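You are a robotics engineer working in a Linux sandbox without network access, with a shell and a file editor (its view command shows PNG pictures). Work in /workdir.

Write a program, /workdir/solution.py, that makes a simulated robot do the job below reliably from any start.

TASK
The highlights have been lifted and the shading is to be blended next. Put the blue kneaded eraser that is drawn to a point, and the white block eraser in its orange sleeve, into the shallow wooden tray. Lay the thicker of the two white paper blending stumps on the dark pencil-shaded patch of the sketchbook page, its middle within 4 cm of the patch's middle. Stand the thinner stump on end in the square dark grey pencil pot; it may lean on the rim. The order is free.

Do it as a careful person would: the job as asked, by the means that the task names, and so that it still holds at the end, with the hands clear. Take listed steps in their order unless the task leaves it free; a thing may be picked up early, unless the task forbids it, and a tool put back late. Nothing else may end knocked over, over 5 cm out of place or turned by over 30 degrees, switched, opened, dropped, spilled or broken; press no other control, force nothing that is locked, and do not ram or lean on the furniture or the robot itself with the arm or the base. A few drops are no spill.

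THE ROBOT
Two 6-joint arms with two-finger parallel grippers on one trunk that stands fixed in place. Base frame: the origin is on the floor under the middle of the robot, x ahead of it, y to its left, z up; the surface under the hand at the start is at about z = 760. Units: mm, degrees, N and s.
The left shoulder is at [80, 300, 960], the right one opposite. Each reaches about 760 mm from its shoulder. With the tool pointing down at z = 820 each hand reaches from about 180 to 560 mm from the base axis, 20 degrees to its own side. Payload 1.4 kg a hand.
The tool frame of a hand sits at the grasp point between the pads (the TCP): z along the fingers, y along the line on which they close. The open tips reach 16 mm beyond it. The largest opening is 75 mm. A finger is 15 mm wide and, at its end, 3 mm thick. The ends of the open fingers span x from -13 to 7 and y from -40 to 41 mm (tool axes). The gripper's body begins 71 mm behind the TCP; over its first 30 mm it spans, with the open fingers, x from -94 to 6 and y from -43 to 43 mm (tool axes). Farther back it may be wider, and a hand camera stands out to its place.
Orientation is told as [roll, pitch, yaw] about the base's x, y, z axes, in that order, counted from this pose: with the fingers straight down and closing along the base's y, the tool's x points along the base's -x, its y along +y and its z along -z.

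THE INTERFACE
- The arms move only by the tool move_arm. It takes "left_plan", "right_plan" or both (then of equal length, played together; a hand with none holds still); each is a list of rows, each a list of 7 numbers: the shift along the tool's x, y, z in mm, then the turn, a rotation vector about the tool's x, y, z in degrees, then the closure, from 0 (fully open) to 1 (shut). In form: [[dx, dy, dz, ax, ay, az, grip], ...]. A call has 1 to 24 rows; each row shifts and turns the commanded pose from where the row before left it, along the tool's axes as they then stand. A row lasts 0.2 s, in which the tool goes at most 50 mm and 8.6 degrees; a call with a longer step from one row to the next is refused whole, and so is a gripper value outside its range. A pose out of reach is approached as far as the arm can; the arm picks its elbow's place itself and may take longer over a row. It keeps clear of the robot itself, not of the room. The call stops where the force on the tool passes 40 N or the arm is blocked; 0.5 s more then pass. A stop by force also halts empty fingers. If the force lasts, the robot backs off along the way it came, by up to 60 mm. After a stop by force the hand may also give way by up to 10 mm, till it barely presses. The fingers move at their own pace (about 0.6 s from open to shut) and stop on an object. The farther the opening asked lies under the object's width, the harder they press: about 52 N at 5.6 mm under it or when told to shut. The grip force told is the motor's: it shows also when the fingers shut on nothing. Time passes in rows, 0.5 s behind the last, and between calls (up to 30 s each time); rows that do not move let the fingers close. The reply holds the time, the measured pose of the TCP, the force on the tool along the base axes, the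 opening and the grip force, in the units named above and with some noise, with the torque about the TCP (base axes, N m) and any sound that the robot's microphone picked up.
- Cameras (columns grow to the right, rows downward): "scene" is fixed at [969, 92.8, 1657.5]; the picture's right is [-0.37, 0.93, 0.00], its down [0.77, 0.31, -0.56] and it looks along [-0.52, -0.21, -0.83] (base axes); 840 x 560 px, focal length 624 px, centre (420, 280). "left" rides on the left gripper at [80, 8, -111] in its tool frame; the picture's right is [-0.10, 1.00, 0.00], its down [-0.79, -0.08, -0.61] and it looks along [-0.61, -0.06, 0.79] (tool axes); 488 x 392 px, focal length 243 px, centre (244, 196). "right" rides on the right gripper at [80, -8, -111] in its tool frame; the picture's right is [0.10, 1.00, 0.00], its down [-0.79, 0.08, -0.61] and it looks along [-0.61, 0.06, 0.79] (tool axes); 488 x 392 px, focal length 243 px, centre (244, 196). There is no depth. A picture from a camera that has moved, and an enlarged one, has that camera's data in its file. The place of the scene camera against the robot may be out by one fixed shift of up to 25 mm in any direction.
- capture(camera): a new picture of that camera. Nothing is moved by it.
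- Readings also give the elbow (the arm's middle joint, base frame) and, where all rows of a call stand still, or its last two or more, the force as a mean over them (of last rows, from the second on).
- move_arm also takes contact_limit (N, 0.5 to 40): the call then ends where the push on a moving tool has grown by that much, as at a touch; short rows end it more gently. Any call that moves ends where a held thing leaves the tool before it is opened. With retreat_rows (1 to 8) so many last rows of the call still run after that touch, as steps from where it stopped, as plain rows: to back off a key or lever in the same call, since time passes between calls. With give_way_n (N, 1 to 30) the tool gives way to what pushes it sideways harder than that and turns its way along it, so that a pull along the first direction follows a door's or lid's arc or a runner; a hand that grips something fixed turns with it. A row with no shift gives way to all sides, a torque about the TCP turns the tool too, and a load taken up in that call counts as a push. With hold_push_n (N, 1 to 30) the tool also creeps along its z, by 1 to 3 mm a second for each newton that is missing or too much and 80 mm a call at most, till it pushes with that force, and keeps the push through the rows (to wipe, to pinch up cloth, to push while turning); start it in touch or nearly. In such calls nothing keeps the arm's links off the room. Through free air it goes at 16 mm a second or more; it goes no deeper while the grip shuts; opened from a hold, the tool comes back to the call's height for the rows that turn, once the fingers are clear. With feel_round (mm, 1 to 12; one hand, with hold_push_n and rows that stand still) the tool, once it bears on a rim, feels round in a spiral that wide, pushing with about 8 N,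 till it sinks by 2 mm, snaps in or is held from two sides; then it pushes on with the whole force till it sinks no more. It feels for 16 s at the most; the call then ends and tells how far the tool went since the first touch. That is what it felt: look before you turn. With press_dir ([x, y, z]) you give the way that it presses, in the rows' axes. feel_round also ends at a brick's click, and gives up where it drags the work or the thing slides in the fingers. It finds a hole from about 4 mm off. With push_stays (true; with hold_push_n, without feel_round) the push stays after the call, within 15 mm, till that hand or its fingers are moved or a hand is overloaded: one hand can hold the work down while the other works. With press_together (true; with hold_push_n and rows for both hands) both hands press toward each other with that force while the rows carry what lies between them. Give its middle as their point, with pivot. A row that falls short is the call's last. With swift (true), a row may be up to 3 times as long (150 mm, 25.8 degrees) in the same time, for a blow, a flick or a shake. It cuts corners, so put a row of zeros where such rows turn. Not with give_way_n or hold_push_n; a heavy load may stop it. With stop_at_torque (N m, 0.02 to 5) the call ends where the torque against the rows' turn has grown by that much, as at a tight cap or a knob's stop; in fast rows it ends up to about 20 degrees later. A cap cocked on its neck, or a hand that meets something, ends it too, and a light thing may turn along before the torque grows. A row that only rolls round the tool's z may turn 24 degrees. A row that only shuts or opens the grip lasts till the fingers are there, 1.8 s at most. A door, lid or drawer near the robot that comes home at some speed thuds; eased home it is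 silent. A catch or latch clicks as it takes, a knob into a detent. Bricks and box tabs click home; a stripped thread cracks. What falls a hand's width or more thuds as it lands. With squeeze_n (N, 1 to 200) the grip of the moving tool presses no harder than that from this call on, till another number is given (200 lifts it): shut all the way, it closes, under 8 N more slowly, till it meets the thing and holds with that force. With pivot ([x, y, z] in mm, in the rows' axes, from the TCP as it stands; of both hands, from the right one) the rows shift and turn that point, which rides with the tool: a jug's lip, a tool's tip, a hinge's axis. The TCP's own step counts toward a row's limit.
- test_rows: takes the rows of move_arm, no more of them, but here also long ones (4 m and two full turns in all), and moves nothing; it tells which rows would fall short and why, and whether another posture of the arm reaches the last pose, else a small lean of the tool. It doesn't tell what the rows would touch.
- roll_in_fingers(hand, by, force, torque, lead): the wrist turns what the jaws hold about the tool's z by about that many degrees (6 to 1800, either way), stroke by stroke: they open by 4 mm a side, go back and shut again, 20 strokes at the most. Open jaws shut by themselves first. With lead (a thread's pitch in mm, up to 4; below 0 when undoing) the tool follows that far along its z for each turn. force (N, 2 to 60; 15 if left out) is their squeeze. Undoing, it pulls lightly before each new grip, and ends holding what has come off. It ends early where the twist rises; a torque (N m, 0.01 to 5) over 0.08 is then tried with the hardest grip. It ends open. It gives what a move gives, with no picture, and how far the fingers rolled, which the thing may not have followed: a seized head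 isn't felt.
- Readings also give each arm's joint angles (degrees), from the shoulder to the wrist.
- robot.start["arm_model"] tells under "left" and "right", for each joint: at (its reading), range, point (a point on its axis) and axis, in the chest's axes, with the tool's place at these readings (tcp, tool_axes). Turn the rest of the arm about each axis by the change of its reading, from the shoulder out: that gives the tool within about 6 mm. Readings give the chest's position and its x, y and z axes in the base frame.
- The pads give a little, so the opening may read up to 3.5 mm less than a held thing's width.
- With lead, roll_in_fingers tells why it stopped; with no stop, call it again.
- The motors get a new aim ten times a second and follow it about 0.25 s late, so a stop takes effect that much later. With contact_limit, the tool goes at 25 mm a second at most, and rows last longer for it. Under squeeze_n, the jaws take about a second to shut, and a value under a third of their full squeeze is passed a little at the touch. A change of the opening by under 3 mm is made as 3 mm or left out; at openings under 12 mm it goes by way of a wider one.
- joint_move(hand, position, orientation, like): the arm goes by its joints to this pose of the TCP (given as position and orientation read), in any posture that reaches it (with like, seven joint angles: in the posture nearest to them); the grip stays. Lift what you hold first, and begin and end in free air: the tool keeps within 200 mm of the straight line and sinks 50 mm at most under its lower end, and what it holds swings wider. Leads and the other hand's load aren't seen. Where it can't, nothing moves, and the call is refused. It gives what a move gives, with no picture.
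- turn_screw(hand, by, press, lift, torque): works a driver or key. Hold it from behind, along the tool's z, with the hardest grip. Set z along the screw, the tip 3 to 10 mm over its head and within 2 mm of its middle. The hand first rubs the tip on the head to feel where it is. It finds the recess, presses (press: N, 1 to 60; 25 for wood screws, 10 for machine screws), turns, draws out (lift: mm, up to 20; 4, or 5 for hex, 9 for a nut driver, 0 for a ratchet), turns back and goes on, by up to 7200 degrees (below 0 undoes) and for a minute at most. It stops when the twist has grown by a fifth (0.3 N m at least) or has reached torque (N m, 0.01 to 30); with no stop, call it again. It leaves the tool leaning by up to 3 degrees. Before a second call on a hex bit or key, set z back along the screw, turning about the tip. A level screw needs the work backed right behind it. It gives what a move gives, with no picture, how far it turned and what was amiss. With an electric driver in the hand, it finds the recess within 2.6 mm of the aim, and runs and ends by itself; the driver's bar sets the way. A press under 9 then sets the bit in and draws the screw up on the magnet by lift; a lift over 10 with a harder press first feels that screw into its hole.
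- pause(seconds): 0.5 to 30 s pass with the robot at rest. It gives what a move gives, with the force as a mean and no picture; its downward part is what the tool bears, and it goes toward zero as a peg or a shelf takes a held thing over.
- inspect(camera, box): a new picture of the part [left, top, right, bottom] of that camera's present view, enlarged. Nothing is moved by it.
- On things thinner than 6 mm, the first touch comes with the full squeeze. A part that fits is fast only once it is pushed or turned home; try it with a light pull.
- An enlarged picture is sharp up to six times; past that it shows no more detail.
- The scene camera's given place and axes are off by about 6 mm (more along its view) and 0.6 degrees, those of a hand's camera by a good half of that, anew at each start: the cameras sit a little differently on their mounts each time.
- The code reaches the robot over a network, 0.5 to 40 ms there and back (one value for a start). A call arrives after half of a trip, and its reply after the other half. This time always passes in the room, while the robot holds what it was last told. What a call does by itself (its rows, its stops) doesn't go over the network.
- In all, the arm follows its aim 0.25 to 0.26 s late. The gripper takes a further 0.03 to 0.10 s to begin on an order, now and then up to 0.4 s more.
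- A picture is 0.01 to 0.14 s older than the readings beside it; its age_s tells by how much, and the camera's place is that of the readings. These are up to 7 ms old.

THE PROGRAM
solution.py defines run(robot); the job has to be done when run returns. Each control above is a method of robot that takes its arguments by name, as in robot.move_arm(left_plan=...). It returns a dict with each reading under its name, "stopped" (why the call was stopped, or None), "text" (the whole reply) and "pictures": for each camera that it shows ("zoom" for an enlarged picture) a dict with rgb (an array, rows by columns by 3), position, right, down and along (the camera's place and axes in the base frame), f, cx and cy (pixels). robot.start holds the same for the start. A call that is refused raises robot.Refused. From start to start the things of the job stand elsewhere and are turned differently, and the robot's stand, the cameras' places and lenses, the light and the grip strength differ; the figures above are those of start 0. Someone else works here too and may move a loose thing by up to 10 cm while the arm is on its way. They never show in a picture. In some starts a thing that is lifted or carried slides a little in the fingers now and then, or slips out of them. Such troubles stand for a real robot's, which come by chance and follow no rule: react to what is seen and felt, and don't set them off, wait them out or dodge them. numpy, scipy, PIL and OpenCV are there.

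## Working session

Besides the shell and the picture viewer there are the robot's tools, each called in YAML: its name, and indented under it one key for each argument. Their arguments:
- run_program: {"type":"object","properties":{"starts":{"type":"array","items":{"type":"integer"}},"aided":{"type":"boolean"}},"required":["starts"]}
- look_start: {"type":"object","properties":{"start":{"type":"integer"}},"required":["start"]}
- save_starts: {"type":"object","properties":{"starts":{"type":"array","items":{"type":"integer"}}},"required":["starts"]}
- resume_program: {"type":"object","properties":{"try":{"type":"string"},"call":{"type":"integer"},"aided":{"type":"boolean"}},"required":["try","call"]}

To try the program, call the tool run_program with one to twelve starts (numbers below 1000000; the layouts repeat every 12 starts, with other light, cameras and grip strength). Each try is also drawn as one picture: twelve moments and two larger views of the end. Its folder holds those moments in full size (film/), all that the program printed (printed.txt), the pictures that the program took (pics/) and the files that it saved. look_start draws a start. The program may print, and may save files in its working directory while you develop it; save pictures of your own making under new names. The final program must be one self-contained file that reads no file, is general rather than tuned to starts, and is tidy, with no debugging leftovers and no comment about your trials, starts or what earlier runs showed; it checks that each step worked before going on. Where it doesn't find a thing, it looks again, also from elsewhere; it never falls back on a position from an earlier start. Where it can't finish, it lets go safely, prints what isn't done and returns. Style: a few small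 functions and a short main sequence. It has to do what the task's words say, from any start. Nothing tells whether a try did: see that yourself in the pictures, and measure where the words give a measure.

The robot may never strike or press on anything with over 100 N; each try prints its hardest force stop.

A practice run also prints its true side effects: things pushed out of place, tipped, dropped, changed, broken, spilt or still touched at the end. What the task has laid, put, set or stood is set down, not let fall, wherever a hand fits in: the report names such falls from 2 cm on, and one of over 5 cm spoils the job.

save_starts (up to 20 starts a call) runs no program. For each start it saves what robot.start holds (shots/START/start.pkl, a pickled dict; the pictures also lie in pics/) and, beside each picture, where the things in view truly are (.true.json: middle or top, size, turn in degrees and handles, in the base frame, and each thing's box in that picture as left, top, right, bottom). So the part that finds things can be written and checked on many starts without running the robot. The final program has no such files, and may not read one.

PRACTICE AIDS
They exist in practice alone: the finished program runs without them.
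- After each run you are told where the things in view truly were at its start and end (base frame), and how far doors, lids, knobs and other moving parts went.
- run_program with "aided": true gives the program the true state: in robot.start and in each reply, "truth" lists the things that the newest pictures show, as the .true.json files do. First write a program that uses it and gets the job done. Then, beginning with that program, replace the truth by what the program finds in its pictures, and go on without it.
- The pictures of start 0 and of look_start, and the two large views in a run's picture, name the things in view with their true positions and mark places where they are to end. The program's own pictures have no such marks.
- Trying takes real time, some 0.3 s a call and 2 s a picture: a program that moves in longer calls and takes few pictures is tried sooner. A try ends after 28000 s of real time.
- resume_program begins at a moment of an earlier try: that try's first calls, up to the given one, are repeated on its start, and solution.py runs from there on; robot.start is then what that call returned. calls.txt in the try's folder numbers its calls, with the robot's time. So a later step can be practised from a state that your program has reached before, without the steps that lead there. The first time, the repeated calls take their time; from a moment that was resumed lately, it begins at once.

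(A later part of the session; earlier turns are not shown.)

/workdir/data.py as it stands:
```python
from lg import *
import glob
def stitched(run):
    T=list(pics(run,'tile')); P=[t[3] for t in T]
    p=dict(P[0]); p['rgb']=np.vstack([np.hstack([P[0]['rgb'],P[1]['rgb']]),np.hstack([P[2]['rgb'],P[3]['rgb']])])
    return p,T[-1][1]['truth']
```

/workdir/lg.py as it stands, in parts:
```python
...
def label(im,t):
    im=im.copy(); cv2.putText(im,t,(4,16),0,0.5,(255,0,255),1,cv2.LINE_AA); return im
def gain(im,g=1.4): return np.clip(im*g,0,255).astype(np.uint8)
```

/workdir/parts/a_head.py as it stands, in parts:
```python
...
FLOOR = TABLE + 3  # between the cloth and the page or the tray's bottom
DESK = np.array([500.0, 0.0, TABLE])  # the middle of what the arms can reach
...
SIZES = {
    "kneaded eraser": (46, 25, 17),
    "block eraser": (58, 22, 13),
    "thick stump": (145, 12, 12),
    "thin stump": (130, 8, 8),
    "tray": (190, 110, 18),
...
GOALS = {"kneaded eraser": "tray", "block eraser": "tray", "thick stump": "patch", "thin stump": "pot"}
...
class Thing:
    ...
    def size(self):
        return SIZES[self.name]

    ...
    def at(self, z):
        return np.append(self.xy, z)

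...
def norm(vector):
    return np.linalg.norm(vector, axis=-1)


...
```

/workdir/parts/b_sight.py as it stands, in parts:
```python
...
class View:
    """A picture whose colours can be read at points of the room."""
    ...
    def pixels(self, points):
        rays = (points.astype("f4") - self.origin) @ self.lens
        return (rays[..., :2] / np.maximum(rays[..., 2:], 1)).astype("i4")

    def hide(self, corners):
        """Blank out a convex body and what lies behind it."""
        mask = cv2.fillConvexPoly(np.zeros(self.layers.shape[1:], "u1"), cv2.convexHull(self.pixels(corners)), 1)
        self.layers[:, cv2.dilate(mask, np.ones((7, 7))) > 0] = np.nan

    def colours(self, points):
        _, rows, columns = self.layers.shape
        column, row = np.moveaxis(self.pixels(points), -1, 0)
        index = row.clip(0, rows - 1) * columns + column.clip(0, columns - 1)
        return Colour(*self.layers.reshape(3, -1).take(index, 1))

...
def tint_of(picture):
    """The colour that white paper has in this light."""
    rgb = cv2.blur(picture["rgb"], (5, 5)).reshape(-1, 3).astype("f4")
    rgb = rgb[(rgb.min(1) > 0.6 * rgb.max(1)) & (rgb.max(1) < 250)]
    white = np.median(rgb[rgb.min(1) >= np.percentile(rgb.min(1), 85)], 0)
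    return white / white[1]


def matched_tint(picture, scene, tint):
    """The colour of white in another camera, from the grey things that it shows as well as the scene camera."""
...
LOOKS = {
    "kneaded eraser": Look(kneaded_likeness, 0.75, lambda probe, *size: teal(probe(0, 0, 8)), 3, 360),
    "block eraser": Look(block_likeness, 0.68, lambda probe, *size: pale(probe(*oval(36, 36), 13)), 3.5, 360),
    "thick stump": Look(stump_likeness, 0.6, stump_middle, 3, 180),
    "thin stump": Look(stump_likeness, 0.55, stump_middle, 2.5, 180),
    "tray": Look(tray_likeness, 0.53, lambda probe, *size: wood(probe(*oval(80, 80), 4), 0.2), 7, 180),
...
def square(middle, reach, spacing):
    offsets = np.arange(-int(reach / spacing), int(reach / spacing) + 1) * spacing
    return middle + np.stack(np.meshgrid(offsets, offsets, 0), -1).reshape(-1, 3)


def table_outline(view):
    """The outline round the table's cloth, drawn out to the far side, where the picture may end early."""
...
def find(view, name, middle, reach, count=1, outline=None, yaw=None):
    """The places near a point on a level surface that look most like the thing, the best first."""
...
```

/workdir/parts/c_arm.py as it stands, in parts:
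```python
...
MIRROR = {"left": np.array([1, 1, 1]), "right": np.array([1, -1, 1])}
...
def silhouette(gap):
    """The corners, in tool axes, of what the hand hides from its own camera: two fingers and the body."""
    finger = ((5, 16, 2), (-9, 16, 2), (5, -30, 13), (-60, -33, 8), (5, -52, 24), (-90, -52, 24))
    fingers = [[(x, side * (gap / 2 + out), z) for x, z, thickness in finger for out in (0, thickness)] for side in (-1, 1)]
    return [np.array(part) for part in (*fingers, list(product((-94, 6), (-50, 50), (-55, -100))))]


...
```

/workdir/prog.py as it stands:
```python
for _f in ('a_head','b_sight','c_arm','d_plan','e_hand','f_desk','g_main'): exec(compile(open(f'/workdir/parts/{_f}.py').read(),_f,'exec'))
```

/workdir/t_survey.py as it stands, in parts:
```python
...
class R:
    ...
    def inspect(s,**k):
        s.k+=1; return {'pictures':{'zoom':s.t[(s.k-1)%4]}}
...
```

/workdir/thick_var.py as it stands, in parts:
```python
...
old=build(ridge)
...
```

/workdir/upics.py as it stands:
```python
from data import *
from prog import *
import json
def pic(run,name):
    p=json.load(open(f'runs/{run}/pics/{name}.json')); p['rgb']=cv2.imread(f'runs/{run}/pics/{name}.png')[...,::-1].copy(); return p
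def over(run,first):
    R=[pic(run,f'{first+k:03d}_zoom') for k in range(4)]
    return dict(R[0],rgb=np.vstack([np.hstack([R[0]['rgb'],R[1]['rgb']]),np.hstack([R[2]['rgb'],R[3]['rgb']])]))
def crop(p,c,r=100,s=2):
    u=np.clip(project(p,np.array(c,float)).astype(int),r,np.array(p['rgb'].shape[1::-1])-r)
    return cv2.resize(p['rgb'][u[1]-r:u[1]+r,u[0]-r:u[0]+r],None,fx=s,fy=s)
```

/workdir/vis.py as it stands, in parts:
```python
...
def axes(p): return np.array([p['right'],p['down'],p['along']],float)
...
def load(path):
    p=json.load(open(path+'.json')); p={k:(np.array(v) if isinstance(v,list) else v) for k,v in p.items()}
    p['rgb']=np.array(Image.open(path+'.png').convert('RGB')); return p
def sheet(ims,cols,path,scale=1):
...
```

View /workdir/v/a.png

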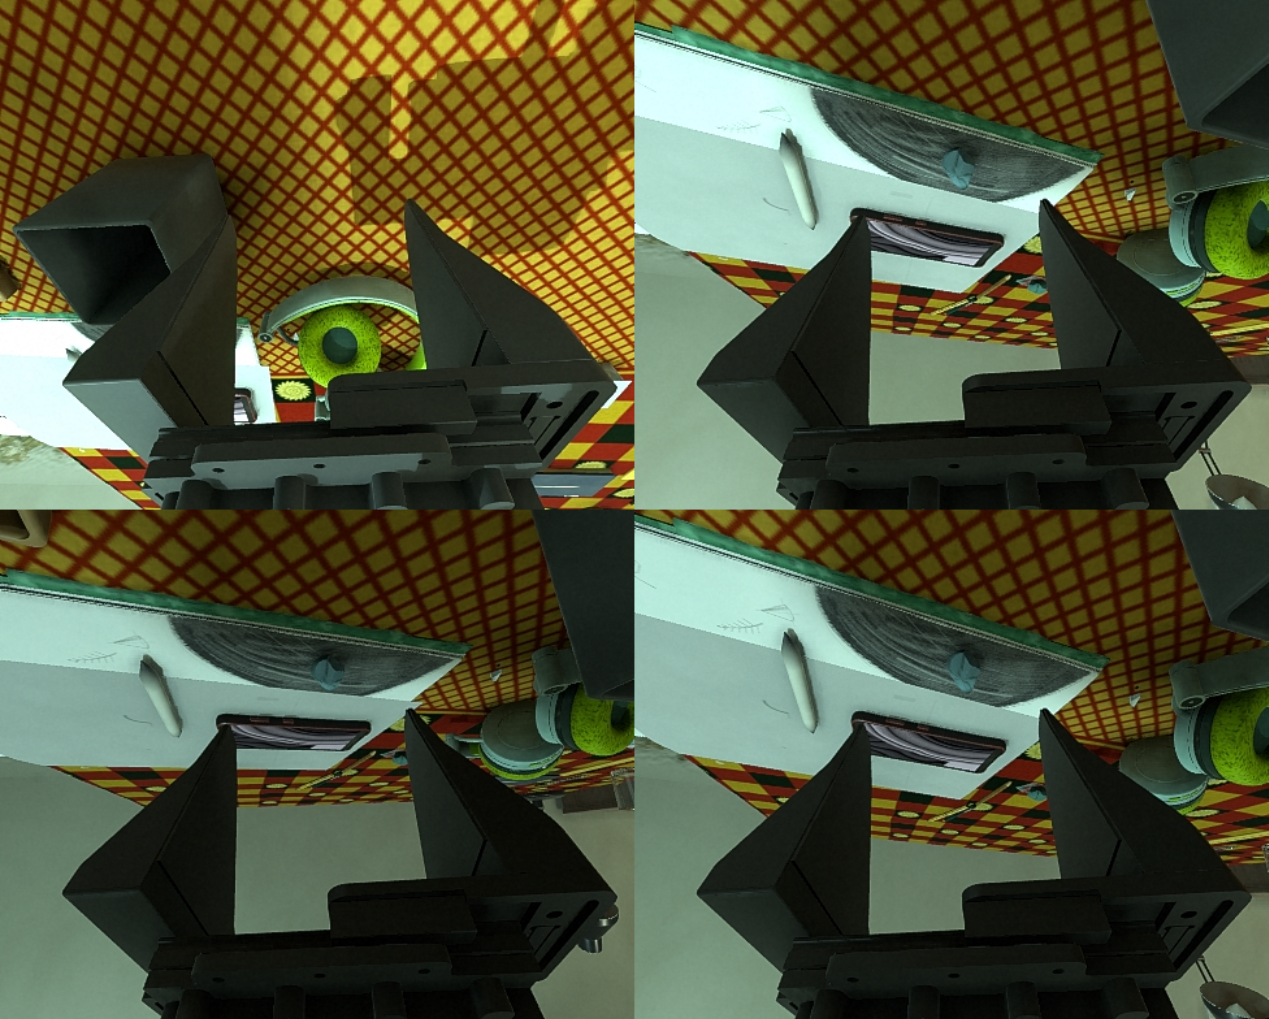

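```bash
cd /workdir; ls runs/032_start2020/pics/*.png | xargs -n1 basename | sed 's/.png//' | grep -v zoom | tr '\n' ' '; ls runs/032_start2020/film; sed -n 330,400p runs/032_start2020/calls.txt | tr '\n' ';'; cat lg.py
```

```text
000_left 000_right 000_scene 011_left 022_left 033_left 043_left 045_left 047_left 052_right 055_right 057_right 068_left 079_right 083_right 086_right 090_right 105_right 130_right 132_right 137_right 140_right 143_right 187_right 189_right 194_right 197_right 200_right 244_right 248_right 251_right 254_right 276_right 280_right 283_right 286_right 299_right 320_left 324_left 327_left 330_left 392_left 402_left 406_left 409_left 425_left 427_left 429_left 433_right 435_right 438_right 450_left 452_left 454_left 459_right 461_right 463_right 00_0s.png
01_56s.png
02_93s.png
03_142s.png
04_186s.png
05_234s.png
06_286s.png
07_361s.png
08_429s.png
09_542s.png
10_648s.png
11_783s.png
330 586.0 s move_arm;331 586.7 s move_arm;332 587.5 s move_arm;333 588.2 s move_arm;334 589.1 s move_arm;335 589.9 s move_arm;336 590.6 s move_arm;337 591.3 s move_arm;338 592.0 s move_arm;339 593.2 s move_arm;340 594.3 s move_arm;341 595.4 s move_arm;342 596.5 s move_arm;343 597.4 s move_arm;344 598.1 s move_arm;345 598.8 s move_arm;346 599.5 s move_arm;347 600.9 s move_arm;348 602.4 s move_arm;349 605.3 s move_arm;350 610.7 s move_arm;351 612.2 s move_arm;352 612.2 s inspect;353 612.3 s inspect;354 612.3 s inspect;355 612.4 s inspect;356 625.6 s move_arm;357 626.5 s move_arm;358 626.6 s capture;359 633.0 s move_arm;360 633.9 s move_arm;361 633.9 s inspect;362 634.0 s inspect;363 634.0 s inspect;364 634.0 s inspect;365 647.6 s move_arm;366 648.5 s move_arm;367 648.5 s capture;368 652.3 s move_arm;369 654.9 s move_arm;370 656.2 s move_arm;371 656.2 s capture;372 658.0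 s move_arm;373 660.0 s move_arm;374 660.0 s capture;375 662.5 s move_arm;376 664.6 s move_arm;377 666.1 s move_arm;378 669.1 s move_arm;379 674.4 s move_arm;380 674.4 s inspect;381 674.5 s inspect;382 674.5 s inspect;383 674.6 s inspect;384 683.0 s inspect;385 683.0 s inspect;386 683.1 s inspect;387 683.1 s inspect;388 695.1 s move_arm;389 695.1 s capture;390 698.3 s move_arm;391 698.3 s capture;392 701.6 s move_arm;393 701.6 s capture;394 707.5 s move_arm;395 709.8 s move_arm;396 713.9 s move_arm;397 714.0 s capture;398 716.6 s move_arm;399 716.6 s capture;400 719.3 s move_arm;import pickle,sys,numpy as np
from vis import *
def L(run): return pickle.load(open(f'runs/{run}/log.pkl','rb'))
def pics(run,key=''):
    for i,e in enumerate(L(run)):
        for c,p in e['reply'].get('pictures',{}).items():
            if any(k in e['tag'] for k in key.split('|')): yield i,e,c,p
def label(im,t):
    im=im.copy(); cv2.putText(im,t,(4,16),0,0.5,(255,0,255),1,cv2.LINE_AA); return im
def gain(im,g=1.4): return np.clip(im*g,0,255).astype(np.uint8)
```

```bash
cd /workdir; cat > /tmp/a.py <<'E'
from upics import *
r='032_start2020'
N=('392_left','402_left','406_left','409_left')
ims=[label(gain(pic(r,n)['rgb'],1.3),n) for n in N]
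for n in N: p=pic(r,n); print(n,np.round(p['position']),np.round(p['along'],2))
f=cv2.imread(f'runs/{r}/film/10_648s.png')[...,::-1]; print(f.shape)
ims+= [gain(cv2.resize(f,(488,326)),1.6), gain(cv2.resize(over(r,397)['rgb'],(488,326)),1.6) if False else ims[0]*0]
sheet(ims,3,'v/a.png')
E
python -c "import sys; sys.path.insert(0,'.'); exec(open('/tmp/a.py').read())"
```

```text
392_left [404.  81. 893.] [ 0.96  0.19 -0.2 ]
402_left [408.  81. 895.] [ 0.96  0.19 -0.19]
406_left [472.  90. 891.] [ 0.98  0.08 -0.19]
409_left [474.  99. 889.] [ 0.99 -0.1  -0.13]
(400, 640, 3)
```

View /workdir/v/a.png

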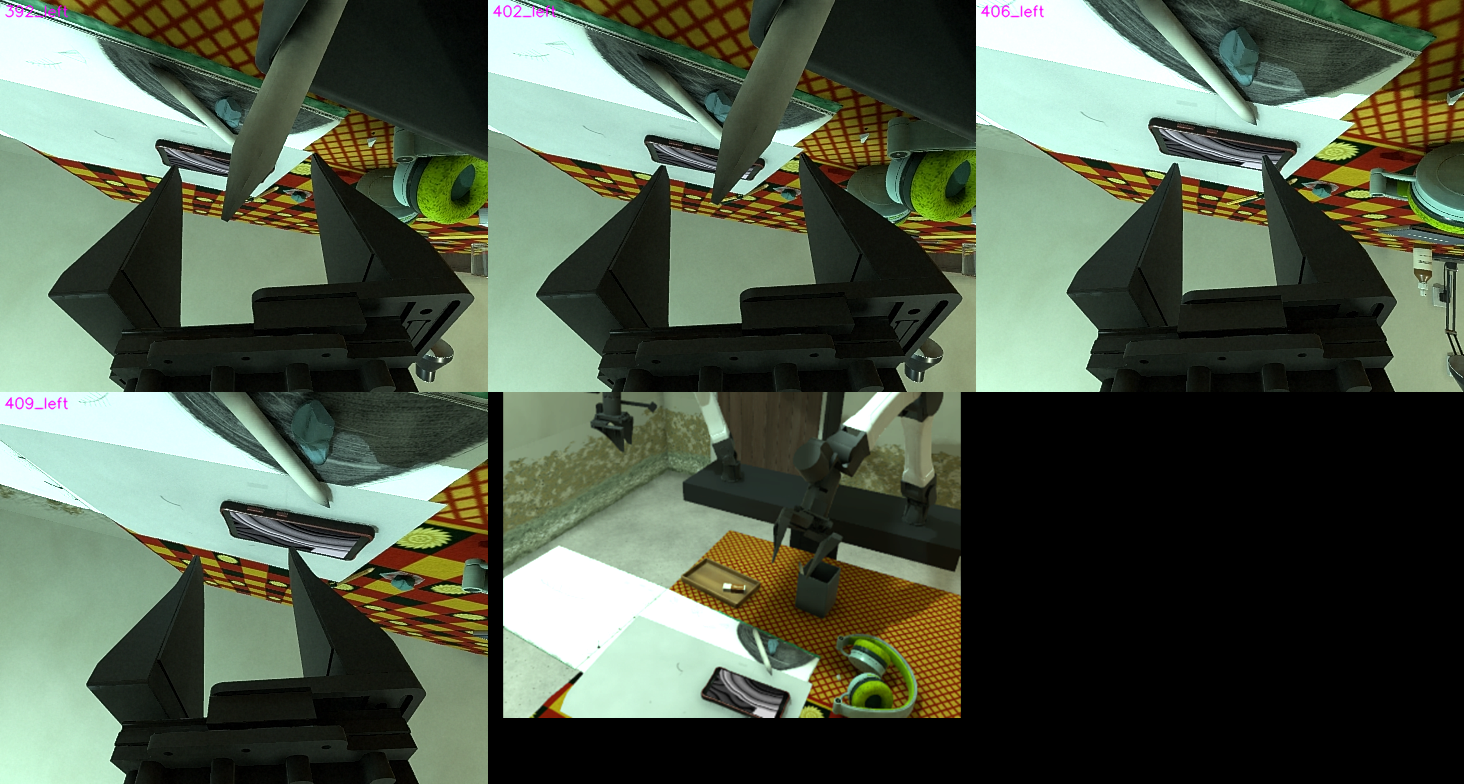

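```bash
cd /workdir; ls runs | wc -l; for r in runs/*; do n=$(ls $r/pics 2>/dev/null | wc -l); echo -n "$(basename $r):$n "; done; du -sh runs; df -h . | tail -1; cat > t_tint.py <<'E'
from upics import *
import os
def paper(p,sc,tint):
    pts=square(DESK,600,6)
    a=View(p,tint); own,known=a.colours(pts),View(sc,tint).colours(pts)
    px=a.pixels(pts); h,w=p['rgb'].shape[:2]
    top=p['rgb'].max(2)[px[:,1].clip(0,h-1),px[:,0].clip(0,w-1)]
    ok=(abs(known.red)<0.12)&(abs(known.blue)<0.2)&(known.light>-0.6)&(abs(own.red)<0.35)&(abs(own.blue)<0.5)&(own.light>-0.7)&(top<245)
    return (own.red-known.red)[ok],(own.blue-known.blue)[ok]
if __name__=='__main__':
  for r in sorted(os.listdir('runs')):
    if r<sys.argv[1] or not os.path.exists(f'runs/{r}/pics/000_scene.png'): continue
    sc=pic(r,'000_scene'); t=tint_of(sc)
    for side in ('left','right'):
        N=sorted(x[:-4] for x in os.listdir(f'runs/{r}/pics') if x.endswith(side+'.png'))
        m=np.log(matched_tint(pic(r,N[0]),sc,t)/t)
        o=[]
        for n in N[:9]:
            a,b=paper(pic(r,n),sc,t)
            o.append('%3d,%3d(%d)'%(100*np.median(a),100*np.median(b),len(a)) if len(a)>5 else '-')
        print(r[9:],side[0],'%3d,%3d |'%(100*m[0],100*(m[2]-m[0])),*o)
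E
python t_tint.py 032
```

```text
102
002_start4:6 003_start0:20 004_start1:26 005_start0:120 005_start3:100 005_start4:48 006_start3:18 007_start3:14 008_start1:96 008_start2:96 008_start4:96 008_start5:96 008_start7:116 008_start9:96 009_start120:16 009_start121:16 009_start122:16 009_start123:16 009_start124:16 009_start125:16 009_start126:16 009_start127:16 009_start128:16 009_start129:16 009_start130:16 009_start131:16 010_start20:110 010_start21:142 011_start22:92 011_start23:256 011_start24:106 011_start25:92 011_start26:196 011_start27:102 011_start28:322 011_start29:192 012_start22:8 013_start28:0 014_start28:0 015_start35:260 015_start38:108 015_start40:214 015_start41:108 016_start35:92 016_start40:126 016_start48:106 016_start49:92 017_start43:106 017_start45:92 017_start47:92 017_start48:106 017_start52:92 018_start1001:108 018_start1002:92 018_start1004:106 018_start1006:92 018_start1009:92 018_start1011:92 019_start4:136 019_start50:112 019_start51:118 019_start54:144 020_start54:100 020_start64:212 021_start64:6 022_start64:6 023_start64:6 024_start64:122 024_start76:110 024_start88:102 025_start64:4 026_start61:150 026_start64:194 026_start67:148 026_start70:116 027_start2000:116 027_start2001:100 027_start2002:254 027_start2003:100 027_start2004:116 027_start2005:100 028_start2002:100 029_start2002:0 030_start2002:0 031_start2006:102 031_start2007:118 031_start2008:100 031_start2009:100 031_start2010:100 031_start2011:116 032_start2016:116 032_start2017:100 032_start2018:104 032_start2019:100 032_start2020:282 032_start2021:100 032_start2022:100 032_start2023:116 032_start2024:116 032_start2025:100 032_start2026:100 032_start2027:100 6.4G	runs
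/dev/vda        252G  9.8G   72G  13% /
2016 l  14,-24 |  15,-25(1884)   6,-15(1094)   7,-17(1317)   7,-18(1227)   8,-19(967)   7,-13(1453)   8,-13(1481)   8,-13(1200)   8,-13(1151)
2016 r   3, -7 |   3, -7(1763)   3, -3(1387)   3, -3(1220)   2,  0(862)   1,  0(682)   8,-19(2090)   3, -7(2250)   4, -7(2024)   3, -7(1726)
2017 l   4, -6 |   3, -6(312)   5, -9(159)   6,-11(98)   7,-12(69)   2,-11(34)   1, -1(676)   8,-18(119)  10,-23(44)   9,-22(44)
2017 r   0,  1 |   0,  1(1567)  -1,  2(1080)  -1,  2(819)  -1,  6(623)  -2,  8(476)  -2,  3(421)   0,  1(1604)   0,  1(2021)  -1,  1(1647)
2018 l  -3, 13 | - -   0, -2(283)   0, -2(231)   0, -2(129)   0, -1(95)   1, -1(94)   1, -2(612)   3, -9(91)
2018 r   5,-10 |   5,-10(1825)   3, -5(1158)   2,  1(956)   2,  2(755)   1,  2(650)   3, -5(303)   5,-10(1816)   5,-10(1612)   5,-10(1266)
2019 l   6,-12 |   7,-12(2021)   5,-10(2777)   2, -5(1930)   2, -5(1473)   1, -5(1299)   0,  0(1562)   2, -4(2227)   1, -3(2222)   1, -3(1769)
2019 r  -4,  7 |  -4,  7(2396)  -5,  8(1735)  -5,  8(1331)  -5,  8(982)  -4,  7(779)  -5,  8(2250)  -4,  7(2624)  -5,  7(2106)  -4,  7(1734)
2020 l   8,  2 |  -5,  8(824)  -4,  8(1719)  -4,  9(1885)  -4,  9(1968)  -4,  8(1502)  -5,  9(4125)  -5,  9(4445)  -4,  9(1682)  -4, 10(1149)
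2020 r   2, -2 |   2, -2(3454)   2, -2(5227)   2, -2(3559)   3, -3(712)   2, -2(2489)   2, -2(1880)   2, -2(1785)   2, -2(2069)   2, -2(2617)
2021 l   0,  1 |   0,  0(992)  -5,  7(1594)  -3,  0(1851)  -2,-10(1393)  -3, -6(1318)  -3,  7(1861)  -3,  7(2402)  -3,  7(2291)  -3,  7(2113)
2021 r  -2,  3 |  -2,  3(1957)  -3,  4(1841)  -3,  4(1497)  -3,  4(1080)  -3,  4(858)  -2,  2(1156)  -2,  3(2644)  -2,  3(2291)  -2,  3(1934)
2022 l  -1, -2 |   0, -6(1479)  -7,  9(1990)  -8, 10(1599)  -8, 10(1086)  -8, 10(786)  -7,  6(765)  -8,  9(1594)  -8, 10(1498)  -8,  9(1052)
2022 r  -1,  1 |  -1,  1(1885)  -2,  2(1280)  -2,  2(923)  -1,  1(668)  -1,  1(557)   0,-11(1094)  -1,  1(2241)  -2,  1(1882)  -2,  2(1588)
2023 l   5,-10 |   5,-10(2171)   4, -8(1858)   3, -9(1748)   4, -9(1459)   3,-10(1271)   3,-11(2313)   0,  1(1644)   0,  0(2271)   0,  0(1918)
2023 r  -3,  5 |  -3,  5(1926)  -3,  4(2190)  -2,  4(1253)  -3,  5(649)  -3,  5(541)   2, -9(2872)  -3,  5(2231)  -3,  5(1816)  -3,  5(1489)
2024 l  -1,  2 |   0,  0(1382)  -5, 12(718)  -4,  9(997)  -4,  9(1349)  -3,  9(1419)  -4,  9(917)   0,  0(1216)   0, -1(1131)  -1, -6(907)
2024 r   0,  1 |   0,  1(1872)  -1,  2(1761)   0,  2(1273)   0,  1(1056)   0,  1(851)   0, -7(1853)   0,  1(2427)   0,  2(1992)   0,  2(1625)
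2025 l   7,-12 |   7,-12(443)   4, -7(685)   7,-10(289)   2, -7(412)   2, -7(344)   5, -7(684)   4, -7(1334)   4, -7(1295)   5, -7(1212)
2025 r   1, -3 |   1, -3(1863)   2, -3(1122)   2, -4(959)   2, -4(679)   2, -4(537)   2, -4(870)   2, -4(1643)   2, -4(1472)   2, -5(1319)
2026 l   5, -9 |   6,-10(1379)   1,  0(1347)   1, -1(978)   1, -1(770)   1, -1(603)   1,  0(2301)   0,  0(2393)   1,  0(2448)   0,  0(1675)
2026 r   1,  0 |   1,  0(1944)   0,  0(1514)   0,  0(2029)   0,  0(1748)   0,  0(1515)   2, -2(733)
2027 l   5,-10 |   5,-10(1556)   4, -8(1983)   5,-10(1400)   5,-12(1224)   6,-13(1077)   5, -7(1557)   0, -1(1643)   0,  0(1680)  -1,  0(1337)
2027 r   0,  0 |   0,  0(1967)   0,  0(2282)   0,  0(1847)   0,  0(1503)   0,  0(1138)  -1,  1(2159)  -1,  1(1793)  -1,  1(2265)  -1,  0(1921)
```

```bash
cd /workdir; cat mk_set.py truth.py; ls sets | tr '\n' ' '; du -sh sets; cat runs/032_start2020/pics/011_left.json; ls shots; cat shots/4/pics/000_scene.true.json | head -c 600
```

```text
# collects hand views (approach / pick / lay) from all logs into sets/<run>.pkl
from t_hand import *
import os
os.makedirs('sets',exist_ok=True)
def layout_truth(s):
    for f in glob.glob('runs/009_start%d'%(120+s%12)): return L(f[5:])[7]['truth']
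for r in sorted(x[5:] for x in glob.glob('runs/0*') if x[5:8]>='005'):
    if os.path.exists(f'sets/{r}.pkl') or not os.path.exists(f'runs/{r}/log.pkl'): continue
    LL=L(r); o=[]
    if 'scene' not in LL[0]['reply'].get('pictures',{}): continue
    P0=LL[0]['reply']['pictures']; tint=tint_of(P0['scene']); tints={c:matched_tint(P0[c],P0['scene'],tint) for c in MIRROR}
    T0=None if LL[0]['truth'] else layout_truth(int(r.split('start')[1])); gripped=set()
    for i,e in enumerate(LL):
        n=e['tag'].split(':')[-1]
        if 'shut' in e['tag']: gripped.add(n)
        truth=e['truth'] or {k:v for k,v in (T0 or {}).items() if k not in gripped}
        for c,p in e['reply'].get('pictures',{}).items():
            if i and c in MIRROR and truth:
                _,pos,ax=hand_view(LL,i,c,p,tint); R=next(LL[j]['reply'] for j in range(i,-1,-1) if f'{c}_position' in LL[j]['reply'])
                o.append(dict(run=r,i=i,tag=e['tag'],p=p,tint=tints[c],pos=pos,ax=ax,gap=R[f'{c}_finger_gap'],truth=truth))
    pickle.dump(o,open(f'sets/{r}.pkl','wb'))
import json,pickle,sys
def truth(s):
    T={}
    for c in ('left','right','scene'):
        try: d=json.load(open(f'shots/{s}/pics/000_{c}.true.json'))
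        except FileNotFoundError: continue
        for t in d['things']: T[t['name']]=t
    return T
if __name__=='__main__':
  for s in map(int,sys.argv[1:]):
    T=truth(s); st=pickle.load(open(f'shots/{s}/start.pkl','rb'))
    o=f'{s:3d} '
    for n,a in (('pointed kneaded eraser','kn'),('wooden tool tray','tray'),('white block eraser','blk'),('thick blending stump','thick'),('thin blending stump','thin'),('pencil pot','pot'),('sketchbook','book'),('mobile phone','ph')):
        t=T.get(n)
        o+=f"{a}:"+(','.join(str(int(x)) for x in t['centre'])+(f"/{int(t['yaw'])}" if 'yaw' in t else '') if t else '-')+' '
    p=st['pictures']['scene']
    print(o); print('     cam',p['position'],p['f'],'L',st['left_position'],'R',st['right_position'],st['chest position'], [ (n,T[n]['size']) for n in ('wooden tool tray','white block eraser','thick blending stump','thin blending stump','pencil pot') if n in T] if s<3 else '')
005_start0.pkl 005_start3.pkl 005_start4.pkl 008_start1.pkl 008_start2.pkl 008_start4.pkl 008_start5.pkl 008_start7.pkl 008_start9.pkl 009_start120.pkl 009_start121.pkl 009_start122.pkl 009_start123.pkl 009_start124.pkl 009_start125.pkl 009_start126.pkl 009_start127.pkl 009_start128.pkl 009_start129.pkl 009_start130.pkl 009_start131.pkl 010_start20.pkl 010_start21.pkl 011_start22.pkl 011_start23.pkl 011_start24.pkl 011_start25.pkl 011_start26.pkl 011_start27.pkl 011_start28.pkl 011_start29.pkl 015_start35.pkl 015_start38.pkl 015_start40.pkl 015_start41.pkl 016_start35.pkl 016_start40.pkl 016_start48.pkl 016_start49.pkl 017_start43.pkl 017_start45.pkl 017_start47.pkl 017_start48.pkl 017_start52.pkl 018_start1001.pkl 018_start1002.pkl 018_start1004.pkl 018_start1006.pkl 018_start1009.pkl 018_start1011.pkl 019_start4.pkl 019_start50.pkl 019_start51.pkl 019_start54.pkl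 611M	sets
{"position": [415.4, 57.7, 928.7], "right": [-0.2119, 0.9756, -0.0587], "down": [0.3499, 0.1319, 0.9275], "along": [0.9125, 0.176, -0.3693], "f": 243.4, "cx": 244.0, "cy": 196.0, "age_s": 0.112}0
1
10
11
12
13
14
15
16
17
18
19
2
3
4
5
6
7
8
9
{"time_s": 0.0, "things": [{"name": "pointed kneaded eraser", "centre": [613.0, 102.0, 773.0], "corners": [[635.0, 106.0, 771.0], [638.0, 111.0, 771.0], [603.0, 111.0, 774.0], [600.0, 90.0, 771.0]], "top_z": 782.0, "box": [404, 445, 430, 476]}, {"name": "wooden tool tray", "centre": [462.0, -117.0, 769.0], "size": [190.0, 110.0, 18.0], "yaw": 82.0, "tilt": 0, "foot_top_z": [760.0, 778.0], "box": [353, 264, 479, 369]}, {"name": "white block eraser", "centre": [330.0, -84.0, 766.0], "size": [58.0, 22.0, 13.0], "yaw": -16.0, "tilt": 0, "foot_top_z": [760.0, 773.0], "box": [478, 281, 518, 303]}, {
```

```bash
cd /workdir; cat > t_tint.py <<'E'
from upics import *
import os
def page_of(sc,tint):
    v=View(sc,tint); pts=square(DESK,500,6); c=v.colours(pts)
    ok=(abs(c.red)<0.08)&(abs(c.blue)<0.15)&(c.light>-0.5)&(table_outline(v).find_simplex(pts[:,:2])>=0)
    side=int(np.sqrt(len(pts))); ok=cv2.erode(ok.reshape(side,side).astype('u1'),np.ones((5,5))).ravel()>0
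    return pts[ok],c.red[ok],c.blue[ok]
def paper(p,page,tint):
    pts,kr,kb=page
    a=View(p,tint); own=a.colours(pts)
    px=a.pixels(pts); h,w=p['rgb'].shape[:2]
    top=p['rgb'].max(2)[px[:,1].clip(0,h-1),px[:,0].clip(0,w-1)]
    ok=(abs(own.red)<0.35)&(abs(own.blue)<0.5)&(own.light>-0.6)&(top<245)
    return (own.red-kr)[ok],(own.blue-kb)[ok],own.red[ok],own.blue[ok]
if __name__=='__main__':
  for r in sorted(os.listdir('runs')):
    if not sys.argv[1]<=r<sys.argv[2] or not os.path.exists(f'runs/{r}/pics/000_scene.png'): continue
    sc=pic(r,'000_scene'); t=tint_of(sc); page=page_of(sc,t)
    for side in ('left','right'):
        N=sorted(x[:-4] for x in os.listdir(f'runs/{r}/pics') if x.endswith(side+'.png'))
        m=np.log(matched_tint(pic(r,N[0]),sc,t)/t)
        o=[]
        for n in N[:10]:
            a,b,c,d=paper(pic(r,n),page,t)
            o.append('%2d,%2d(%d)'%(round(100*np.median(c)),round(100*np.median(d)),len(a)) if len(a)>5 else '-')
        print(r[9:],side[0],'%3d,%3d |'%(100*m[0],100*(m[2]-m[0])),*o, '| %d %d,%d'%(len(page[0]),100*np.median(page[1]),100*np.median(page[2])))
E
python t_tint.py 032 033; python t_tint.py 018 019
```

```text
2016 l  14,-24 | -  4,-7(102)  2,-6(70)  2,-7(302)  2,-6(72)  5,-8(723)  5,-9(1137)  5,-9(908)  6,-9(905)  6,-9(903) | 2046 -2,5
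2016 r   3, -7 |  1,-2(982)  1,-2(797)  1,-2(643)  1,-2(459)  1,-2(393)  1,-3(282)  1,-2(1132)  1,-2(1099)  1,-2(932)  1,-2(842) | 2046 -2,5
2017 l   4, -6 | - - - - -  1,-3(303) - - - - | 1386 0,-1
2017 r   0,  1 | -1, 0(704) -1,-1(261) -1,-1(165) -1,-1(87) -1,-1(58) -2, 0(105) -2, 0(722) -1, 0(892) -2, 0(773) -2, 0(712) | 1386 0,-1
2018 l  -3, 13 | - - - - - -  0, 0(14)  1,-6(325)  3,-15(60)  3,-15(73) | 1226 0,0
2018 r   5,-10 |  4,-10(573)  5,-10(370)  5,-10(234)  5,-10(158)  4,-10(133)  4,-10(133)  4,-10(603)  5,-10(466)  5,-10(425)  5,-10(401) | 1226 0,0
2019 l   6,-12 |  0,-1(48) - - - - -1, 0(570) - - - - | 1997 0,0
2019 r  -4,  7 | -5, 8(1295) -5, 7(567) -5, 8(469) -5, 8(392) -5, 8(374) -5, 8(869) -5, 8(1370) -5, 8(1132) -5, 8(910) -5, 8(743) | 1997 0,0
2020 l   8,  2 | -8, 9(308) -5, 8(1114) -5, 9(1236) -5, 9(1303) -5, 8(994) -5, 9(1507) -5, 9(436) -5, 9(1075) -10,10(32) -12, 9(7) | 1896 0,0
2020 r   2, -2 |  2,-3(640)  2,-3(813)  2,-3(928)  3,-4(258)  3,-3(879) -1,-5(24)  3,-5(7)  3,-7(30)  2,-3(1249)  2,-3(1608) | 1896 0,0
2021 l   0,  1 | -5, 4(181) -5, 9(143) -4, 7(21) -8,10(168) -8,10(125) -5, 8(752) -4, 7(869) -5, 7(904) -5, 7(815) -5, 8(794) | 1915 0,0
2021 r  -2,  3 | -4, 4(991) -3, 3(550) -4, 3(365) -4, 3(243) -4, 4(138) -4, 4(413) -4, 4(1152) -4, 4(1067) -4, 4(950) -4, 4(913) | 1915 0,0
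2022 l  -1, -2 | -9,10(16) - - - - -9,12(34) - - - - | 1841 0,0
2022 r  -1,  1 | -2, 1(889) -2, 1(384) -2, 1(268) -2, 1(295) -3, 1(278) -3, 1(196) -2, 1(1177) -2, 1(947) -2, 1(745) -2, 1(581) | 1841 0,0
2023 l   5,-10 | - - - - - -1, 0(220) -1, 1(489) -1, 0(980) -1, 0(791) -1, 0(710) | 1560 0,0
2023 r  -3,  5 | -4, 5(1027) -4, 5(1050) -3, 4(297) -4, 4(200) -4, 5(185) -4, 4(36) -4, 5(943) -4, 5(896) -4, 5(728) -4, 5(665) | 1560 0,0
2024 l  -1,  2 | -1,-5(104) - -4, 7(274) -4, 7(313) -4, 8(346) -5, 9(71) - - - - | 1677 0,-1
2024 r   0,  1 | -1, 1(891)  0, 0(434) -1, 0(438) -1, 0(435) -1, 1(445) -1, 0(110) -1, 1(1165) -1, 1(983) -1, 1(715) -1, 1(620) | 1677 0,-1
2025 l   7,-12 | -  2,-3(232) 20,-10(78) 20,-11(65) 20,-11(67)  5,-10(283)  3,-4(759)  3,-4(874)  3,-4(831)  3,-4(654) | 1684 -1,3
2025 r   1, -3 | -1, 0(1146)  2,-9(634)  2,-7(546)  0,-2(408)  0, 0(302)  0, 1(180)  1,-4(748)  3,-12(673)  2,-11(581)  2,-10(493) | 1684 -1,3
2026 l   5, -9 |  3,-7(294)  0, 1(686)  0, 1(505)  0, 1(368)  0, 1(305)  0, 1(1181) -1, 1(1036)  0, 1(982)  0, 1(900) -1, 1(726) | 3235 0,1
2026 r   1,  0 |  0, 1(1214)  0, 1(1140)  0, 1(1266)  0, 0(1098)  0, 0(969)  2,-5(132) | 3235 0,1
2027 l   5,-10 |  3,-13(105) - - - -  0,-3(599) -1, 1(406) -1, 0(521) -1, 0(600) -1, 0(493) | 2404 0,0
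2027 r   0,  0 | -1, 1(1209) -1, 0(796) -2, 0(697) -1, 0(627) -1, 0(534) -1, 1(1018) -1, 1(1012) -1, 0(1147) -1, 0(954) -1, 0(742) | 2404 0,0
1001 l   9,-17 |  2,-4(37)  2, 0(288) -1, 2(139) -1, 3(96)  2, 0(332) - - - | 1632 0,0
1001 r   1, -3 |  1,-4(920)  2,-5(409)  1,-4(375)  1,-4(321)  1,-5(587)  2,-4(922)  2,-4(696)  1,-4(619)  4,-15(132)  1,-5(270) | 1632 0,0
1002 l  -4,  9 | -6, 9(32) - - - -6,10(558) - - - | 1736 0,0
1002 r   0,  0 |  0,-1(982)  0,-2(458) -1,-1(373) -1,-1(358) -1,-1(546)  0,-1(1161)  0,-1(685)  0,-1(560)  1,-7(176) | 1736 0,0
1004 l  10,-15 |  5,-15(98) -  3,-3(312)  2,-2(422)  2, 0(237) - - - - - | 1991 -1,1
1004 r   2, -2 |  0, 0(1084)  0,-1(662)  0,-1(288)  0,-1(306)  3,-6(150)  0, 0(1333)  0, 0(879)  0, 0(737)  3,-7(143) | 1991 -1,1
1006 l  -7, 14 | -14,19(338) -15,24(846) -15,24(495) -15,25(590) -15,24(455) -15,26(430) -15,26(612) -18,27(359) -16,26(357) - | 1341 -2,1
1006 r   4,-12 |  2,-9(498)  2,-9(515)  2,-10(529)  2,-10(526)  2,-10(172) | 1341 -2,1
1009 l   6, -9 | - - - -  0,-2(132) - - - | 1545 -2,1
1009 r   6,-11 |  4,-10(772)  4,-11(261)  4,-11(117)  3,-11(109)  3,-11(199)  4,-10(770)  4,-10(742)  4,-10(705)  7,-23(57) | 1545 -2,1
1011 l  11,-18 |  4,-6(123) - - -  4,-6(713) - - - | 2226 0,0
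1011 r   1, -1 |  1,-2(1230)  2,-3(725)  1,-3(274)  1,-2(263)  1,-2(1080)  1,-2(1475)  1,-2(1170)  1,-2(1047)  3,-9(169) | 2226 0,0
```

```bash
cd /workdir; cat > mk_all.py <<'E'
# all hand pictures of full runs (with or without log) -> all/<run>.pkl ; things by the layout's start truth
from t_tint import *
from truth import truth as shot_truth
NAMES={'kneaded eraser':'pointed kneaded eraser','block eraser':'white block eraser','thick stump':'thick blending stump','thin stump':'thin blending stump','tray':'wooden tool tray','pot':'pencil pot','book':'sketchbook'}
def tool_of(p,side):
    s=1 if side=='left' else -1
    C=np.array([[-0.10*s,1.0,0],[-0.79,-0.08*s,-0.61],[-0.61,-0.06*s,0.79]]); U,_,V=np.linalg.svd(C); C=U@V
    A=axes(p).T@C; return np.array(p['position'])-A@[80,8*s,-111],A
def fit_gap(p,pos,A):
    v=View(p,np.ones(3)); l=np.nan_to_num(v.layers[0]+v.layers[1]-v.layers[2]); best=[]
    for g in (75,49,46,36,32,21,11,7):
        sc=0
        for s in (-1,1):
            z=np.linspace(-25,8,8); a=np.array([[3,s*(g/2+2.0),k] for k in z]); b=np.array([[3,s*(g/2-4),k] for k in z])
            f=lambda q: l[tuple(v.pixels(pos+q@A.T).clip(0,[487,391])[:,::-1].T)]
            sc+=np.clip(f(b)-f(a),-1,1).mean()
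        best.append((sc,g))
    return max(best)[1]
os.makedirs('all',exist_ok=True)
for r in sorted(os.listdir('runs')):
    if r<'015' or os.path.exists(f'all/{r}.pkl') or not os.path.exists(f'runs/{r}/pics/000_scene.png') or r[:3] in ('019','020','026','028'): continue
    T=shot_truth(int(r.split('start')[1])%12); T={a:T[b] for a,b in NAMES.items() if b in T}
    sc=pic(r,'000_scene'); t=tint_of(sc); page=page_of(sc,t); o=[]; took=set()
    pool={s:[np.zeros((0,2))] for s in MIRROR}; old={s:matched_tint(pic(r,'000_'+s),sc,t) for s in MIRROR}
    for n in sorted(x[:-4] for x in os.listdir(f'runs/{r}/pics') if x.endswith(('left.png','right.png'))):
        side=n[4:]; p=pic(r,n); pos,A=tool_of(p,side); _,_,c,d=paper(p,page,t); pool[side].append(np.c_[c,d])
        P=np.vstack(pool[side])
        if n[:3]=='000': continue
        o.append(dict(run=r,i=n,side=side,pos=pos,ax=A,gap=fit_gap(p,pos,A),truth=T,scene=t,old=old[side],n=len(P),pooled=np.median(P,0) if len(P) else None))
    for e in o:
        P=np.vstack(pool[e['side']]); e['final']=np.median(P,0) if len(P)>50 else None
    pickle.dump(o,open(f'all/{r}.pkl','wb')); print(r,[e['gap'] for e in o][:24])
E
python mk_all.py | tail -22
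```

```text
027_start2002 [75, 46, 46, 46, 21, 75, 46, 36, 36, 21, 75, 75, 75, 75, 75, 75, 75, 75, 75, 75, 75, 75, 75, 46]
027_start2003 [32, 46, 46, 36, 11, 75, 46, 49, 46, 7, 75, 36, 32, 32, 75, 75, 32, 32, 32]
027_start2004 [75, 49, 49, 49, 21, 75, 46, 46, 46, 21, 75, 36, 36, 36, 32, 75, 36, 32, 32, 75, 32, 32, 32]
027_start2005 [75, 46, 46, 46, 7, 75, 46, 46, 46, 11, 75, 36, 36, 36, 46, 75, 32, 32, 32]
031_start2006 [75, 46, 46, 46, 21, 75, 46, 32, 32, 7, 11, 32, 32, 36, 36, 36, 75, 21, 21, 21]
031_start2007 [75, 46, 46, 46, 7, 75, 46, 46, 46, 21, 75, 46, 46, 46, 75, 75, 32, 32, 32, 75, 75, 36, 32, 36]
031_start2008 [75, 46, 46, 46, 21, 75, 49, 49, 49, 11, 75, 36, 36, 36, 11, 75, 32, 32, 32]
031_start2009 [75, 49, 49, 46, 11, 75, 46, 46, 46, 11, 75, 46, 46, 32, 46, 75, 32, 32, 32]
031_start2010 [75, 36, 49, 49, 11, 75, 46, 46, 46, 11, 75, 36, 36, 36, 75, 75, 32, 32, 32]
031_start2011 [75, 36, 46, 46, 75, 75, 46, 46, 46, 21, 75, 36, 36, 36, 32, 21, 36, 32, 32, 75, 21, 21, 21]
032_start2016 [75, 49, 49, 49, 11, 49, 36, 36, 36, 49, 75, 36, 36, 36, 32, 75, 32, 32, 21, 49, 21, 21, 21]
032_start2017 [75, 46, 46, 49, 7, 75, 46, 36, 36, 21, 75, 36, 36, 36, 46, 75, 32, 32, 32]
032_start2018 [75, 49, 46, 49, 21, 75, 75, 46, 46, 46, 11, 21, 32, 36, 36, 36, 32, 75, 36, 32, 32]
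032_start2019 [75, 46, 46, 46, 21, 75, 46, 46, 36, 21, 75, 32, 36, 32, 49, 75, 32, 32, 32]
032_start2020 [75, 75, 75, 75, 36, 75, 75, 75, 75, 75, 75, 46, 46, 46, 21, 75, 75, 36, 36, 36, 75, 75, 36, 36]
032_start2021 [75, 32, 49, 49, 36, 75, 36, 46, 46, 7, 75, 49, 46, 46, 21, 75, 32, 32, 32]
032_start2022 [75, 49, 49, 49, 75, 75, 36, 36, 36, 11, 75, 32, 32, 32, 75, 75, 32, 32, 32]
032_start2023 [49, 46, 46, 46, 11, 75, 46, 46, 46, 21, 32, 32, 32, 32, 7, 11, 36, 32, 32, 75, 32, 32, 32]
032_start2024 [75, 46, 46, 46, 21, 75, 46, 46, 46, 7, 75, 36, 36, 36, 11, 75, 32, 32, 32, 75, 32, 32, 32]
032_start2025 [75, 46, 36, 46, 11, 75, 32, 32, 32, 75, 75, 32, 36, 36, 11, 75, 21, 21, 21]
032_start2026 [46, 46, 46, 36, 7, 75, 46, 46, 46, 21, 32, 32, 32, 32, 46, 75, 32, 32, 32]
032_start2027 [75, 46, 46, 46, 21, 75, 46, 46, 46, 21, 75, 32, 32, 32, 75, 75, 32, 32, 32]
```

```bash
cd /workdir; cat > t_all.py <<'E'
from upics import *
import os
def tint_from(t,rb): return t if rb is None else t*np.exp([rb[0],0,rb[0]+rb[1]])
TINTS=dict(old=lambda e:e['old'],scene=lambda e:e['scene'],pooled=lambda e:tint_from(e['scene'],e['pooled'] if e['n']>150 else None),final=lambda e:tint_from(e['scene'],e['final']))
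def thing_of(e,name):
    if name=='patch':
        b=e['truth']['book']; k=np.array(e['truth']['kneaded eraser']['centre'][:2]); return Thing(name,k+[-7,-2],b['yaw']-94)
    T=e['truth'][name]; return Thing(name,np.array(T['centre'][:2]),T.get('yaw',e['truth']['book']['yaw']-161))
def cases(name):
    for f in sorted(glob.glob('all/*')):
        E=pickle.load(open(f,'rb')); got=0
        for k,e in enumerate(E):
            if name not in e['truth'] and name!='patch': break
            t=thing_of(e,name); z=e['ax'][:,2]; under=e['pos']+z*(770-e['pos'][2])/z[2]
            near=min(norm(under[:2]-t.xy),norm(e['pos'][:2]-t.xy))<(60 if name in GOALS else 90) and e['pos'][2]<905
            if name in GOALS:
                if near and got<4: e['gap']=75 if got==0 else t.size[1]+24; got+=1; yield e,t
                elif got: break
            elif near and e['pos'][2]<850 and (name=='tray' or k>12): e['gap']=21 if name=='tray' else 11; yield e,t
def view_of(e,tint):
    v=View(pic(e['run'],e['i']),tint)
    for part in silhouette(e['gap']): v.hide(e['pos']+part@e['ax'].T)
    return v
def score(e,t,tint):
    v=view_of(e,tint); F=find(v,t.name,t.at(FLOOR),40,1,yaw=t.yaw)
    return F[0].score if F else 0
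def show(k,S,I):
    S=np.array(S); o=np.argsort(S)[:6]
    print(f'  {k:7s} n={len(S)} mean {S.mean():.3f} p5 {np.percentile(S,5):.2f} p15 {np.percentile(S,15):.2f} |',*[f'{S[i]:.2f}({I[i]})' for i in o])
if __name__=='__main__':
  for n in sys.argv[2:]:
    name=next(k for k in SIZES if k.startswith(n)); C=list(cases(name)); print(name,LOOKS[name].least)
    for k in sys.argv[1].split(','):
        show(k,[score(e,t,TINTS[k](e)) for e,t in C],[e['run'].split('start')[1]+'/'+e['i'][:5] for e,t in C])
E
(python t_all.py old,scene,pooled,final knead block tray > /tmp/o1 2>&1 &  python t_all.py old,scene,pooled,final thick thin patch > /tmp/o2 2>&1; wait); cat /tmp/o1 /tmp/o2
```

```text
kneaded eraser 0.75
  old     n=164 mean 0.976 p5 0.92 p15 1.00 | 0.29(2020/022_l) 0.31(2020/033_l) 0.42(2020/011_l) 0.48(1006/019_l) 0.50(1006/016_l) 0.69(88/023_l)
  scene   n=164 mean 0.940 p5 0.49 p15 0.92 | 0.14(35/024_r) 0.18(1006/011_l) 0.21(1006/016_l) 0.24(35/027_r) 0.26(1006/019_l) 0.30(35/016_r)
  pooled  n=164 mean 0.996 p5 0.99 p15 1.00 | 0.82(88/023_l) 0.92(2008/011_l) 0.93(40/011_l) 0.93(40/011_l) 0.94(40/019_l) 0.95(2008/022_l)
  final   n=164 mean 0.996 p5 0.97 p15 1.00 | 0.82(88/023_l) 0.93(40/011_l) 0.93(40/011_l) 0.94(40/019_l) 0.95(2008/022_l) 0.96(88/011_l)
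block eraser 0.68
  old     n=166 mean 0.975 p5 0.83 p15 0.96 | 0.59(2019/077_l) 0.63(1011/068_l) 0.64(2007/145_l) 0.66(2006/077_l) 0.66(2007/141_l) 0.76(2006/074_l)
  scene   n=166 mean 0.972 p5 0.83 p15 0.94 | 0.56(2019/077_l) 0.62(1011/068_l) 0.63(2007/145_l) 0.65(2007/141_l) 0.74(2025/067_l) 0.77(2019/074_l)
  pooled  n=166 mean 0.976 p5 0.86 p15 0.98 | 0.56(2019/077_l) 0.62(1011/068_l) 0.63(2007/145_l) 0.65(2007/141_l) 0.77(2019/074_l) 0.80(2011/074_l)
  final   n=166 mean 0.978 p5 0.88 p15 0.97 | 0.56(2019/077_l) 0.63(2007/145_l) 0.63(1011/068_l) 0.65(2007/141_l) 0.77(2019/074_l) 0.83(2007/134_l)
tray 0.53
  old     n=106 mean 0.729 p5 0.62 p15 0.68 | 0.51(2001/090_l) 0.58(76/039_l) 0.60(1006/037_l) 0.61(2002/471_l) 0.62(2017/093_l) 0.62(2002/040_r)
  scene   n=106 mean 0.724 p5 0.61 p15 0.66 | 0.38(1006/090_l) 0.51(45/035_r) 0.53(1006/037_l) 0.60(2017/093_l) 0.60(2002/040_r) 0.61(1009/037_r)
  pooled  n=106 mean 0.736 p5 0.64 p15 0.68 | 0.57(76/039_l) 0.60(40/047_l) 0.61(2017/093_l) 0.61(2002/040_r) 0.62(1006/037_l) 0.64(2023/038_r)
  final   n=106 mean 0.736 p5 0.62 p15 0.69 | 0.57(76/039_l) 0.60(40/047_l) 0.61(2017/093_l) 0.61(2002/040_r) 0.61(2018/096_l) 0.62(1006/037_l)
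thick stump 0.6
  old     n=167 mean 0.719 p5 0.38 p15 0.52 | 0.29(40/123_r) 0.34(35/122_r) 0.36(2020/140_r) 0.36(64/192_r) 0.36(40/120_r) 0.36(2003/134_r)
  scene   n=167 mean 0.713 p5 0.37 p15 0.50 | 0.29(40/123_r) 0.34(35/122_r) 0.36(2020/140_r) 0.36(64/192_r) 0.36(2003/134_r) 0.36(40/120_r)
  pooled  n=167 mean 0.719 p5 0.38 p15 0.52 | 0.29(40/123_r) 0.34(35/122_r) 0.36(2020/140_r) 0.36(64/192_r) 0.36(2003/134_r) 0.36(40/120_r)
  final   n=167 mean 0.719 p5 0.38 p15 0.52 | 0.29(40/123_r) 0.34(35/122_r) 0.36(2020/140_r) 0.36(64/192_r) 0.36(2003/134_r) 0.36(40/120_r)
thin stump 0.55
  old     n=159 mean 0.805 p5 0.58 p15 0.72 | 0.43(1009/070_l) 0.45(1009/073_l) 0.46(1009/065_l) 0.48(2017/077_l) 0.49(2017/074_l) 0.52(2017/071_l)
  scene   n=159 mean 0.779 p5 0.52 p15 0.67 | 0.31(1006/170_l) 0.32(1006/174_l) 0.32(1006/177_l) 0.43(1009/070_l) 0.45(1009/073_l) 0.47(1009/065_l)
  pooled  n=159 mean 0.794 p5 0.58 p15 0.71 | 0.43(1009/070_l) 0.45(1009/073_l) 0.47(1009/065_l) 0.48(2017/074_l) 0.48(2017/077_l) 0.52(2017/071_l)
  final   n=159 mean 0.794 p5 0.58 p15 0.71 | 0.43(1009/070_l) 0.45(1009/073_l) 0.47(1009/065_l) 0.48(2017/077_l) 0.49(2017/074_l) 0.52(2017/071_l)
patch 0.42
  old     n=47 mean 0.449 p5 0.34 p15 0.38 | 0.14(2020/299_r) 0.27(40/313_r) 0.33(40/251_r) 0.34(38/172_r) 0.34(40/192_r) 0.36(64/204_r)
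  scene   n=47 mean 0.447 p5 0.34 p15 0.38 | 0.14(2020/299_r) 0.27(40/313_r) 0.33(40/251_r) 0.34(38/172_r) 0.34(40/192_r) 0.36(64/204_r)
  pooled  n=47 mean 0.449 p5 0.34 p15 0.38 | 0.14(2020/299_r) 0.27(40/313_r) 0.33(40/251_r) 0.34(38/172_r) 0.34(40/192_r) 0.36(64/204_r)
  final   n=47 mean 0.449 p5 0.34 p15 0.38 | 0.14(2020/299_r) 0.27(40/313_r) 0.33(40/251_r) 0.34(38/172_r) 0.34(40/192_r) 0.36(64/204_r)
```

```bash
cd /workdir; cat > solution.py <<'E'
def run(robot):
    print(robot.start['text'])
    robot.inspect(camera='scene',box=[380,150,680,400])
    robot.capture(camera='left')
E
```

```text
(no output)
```

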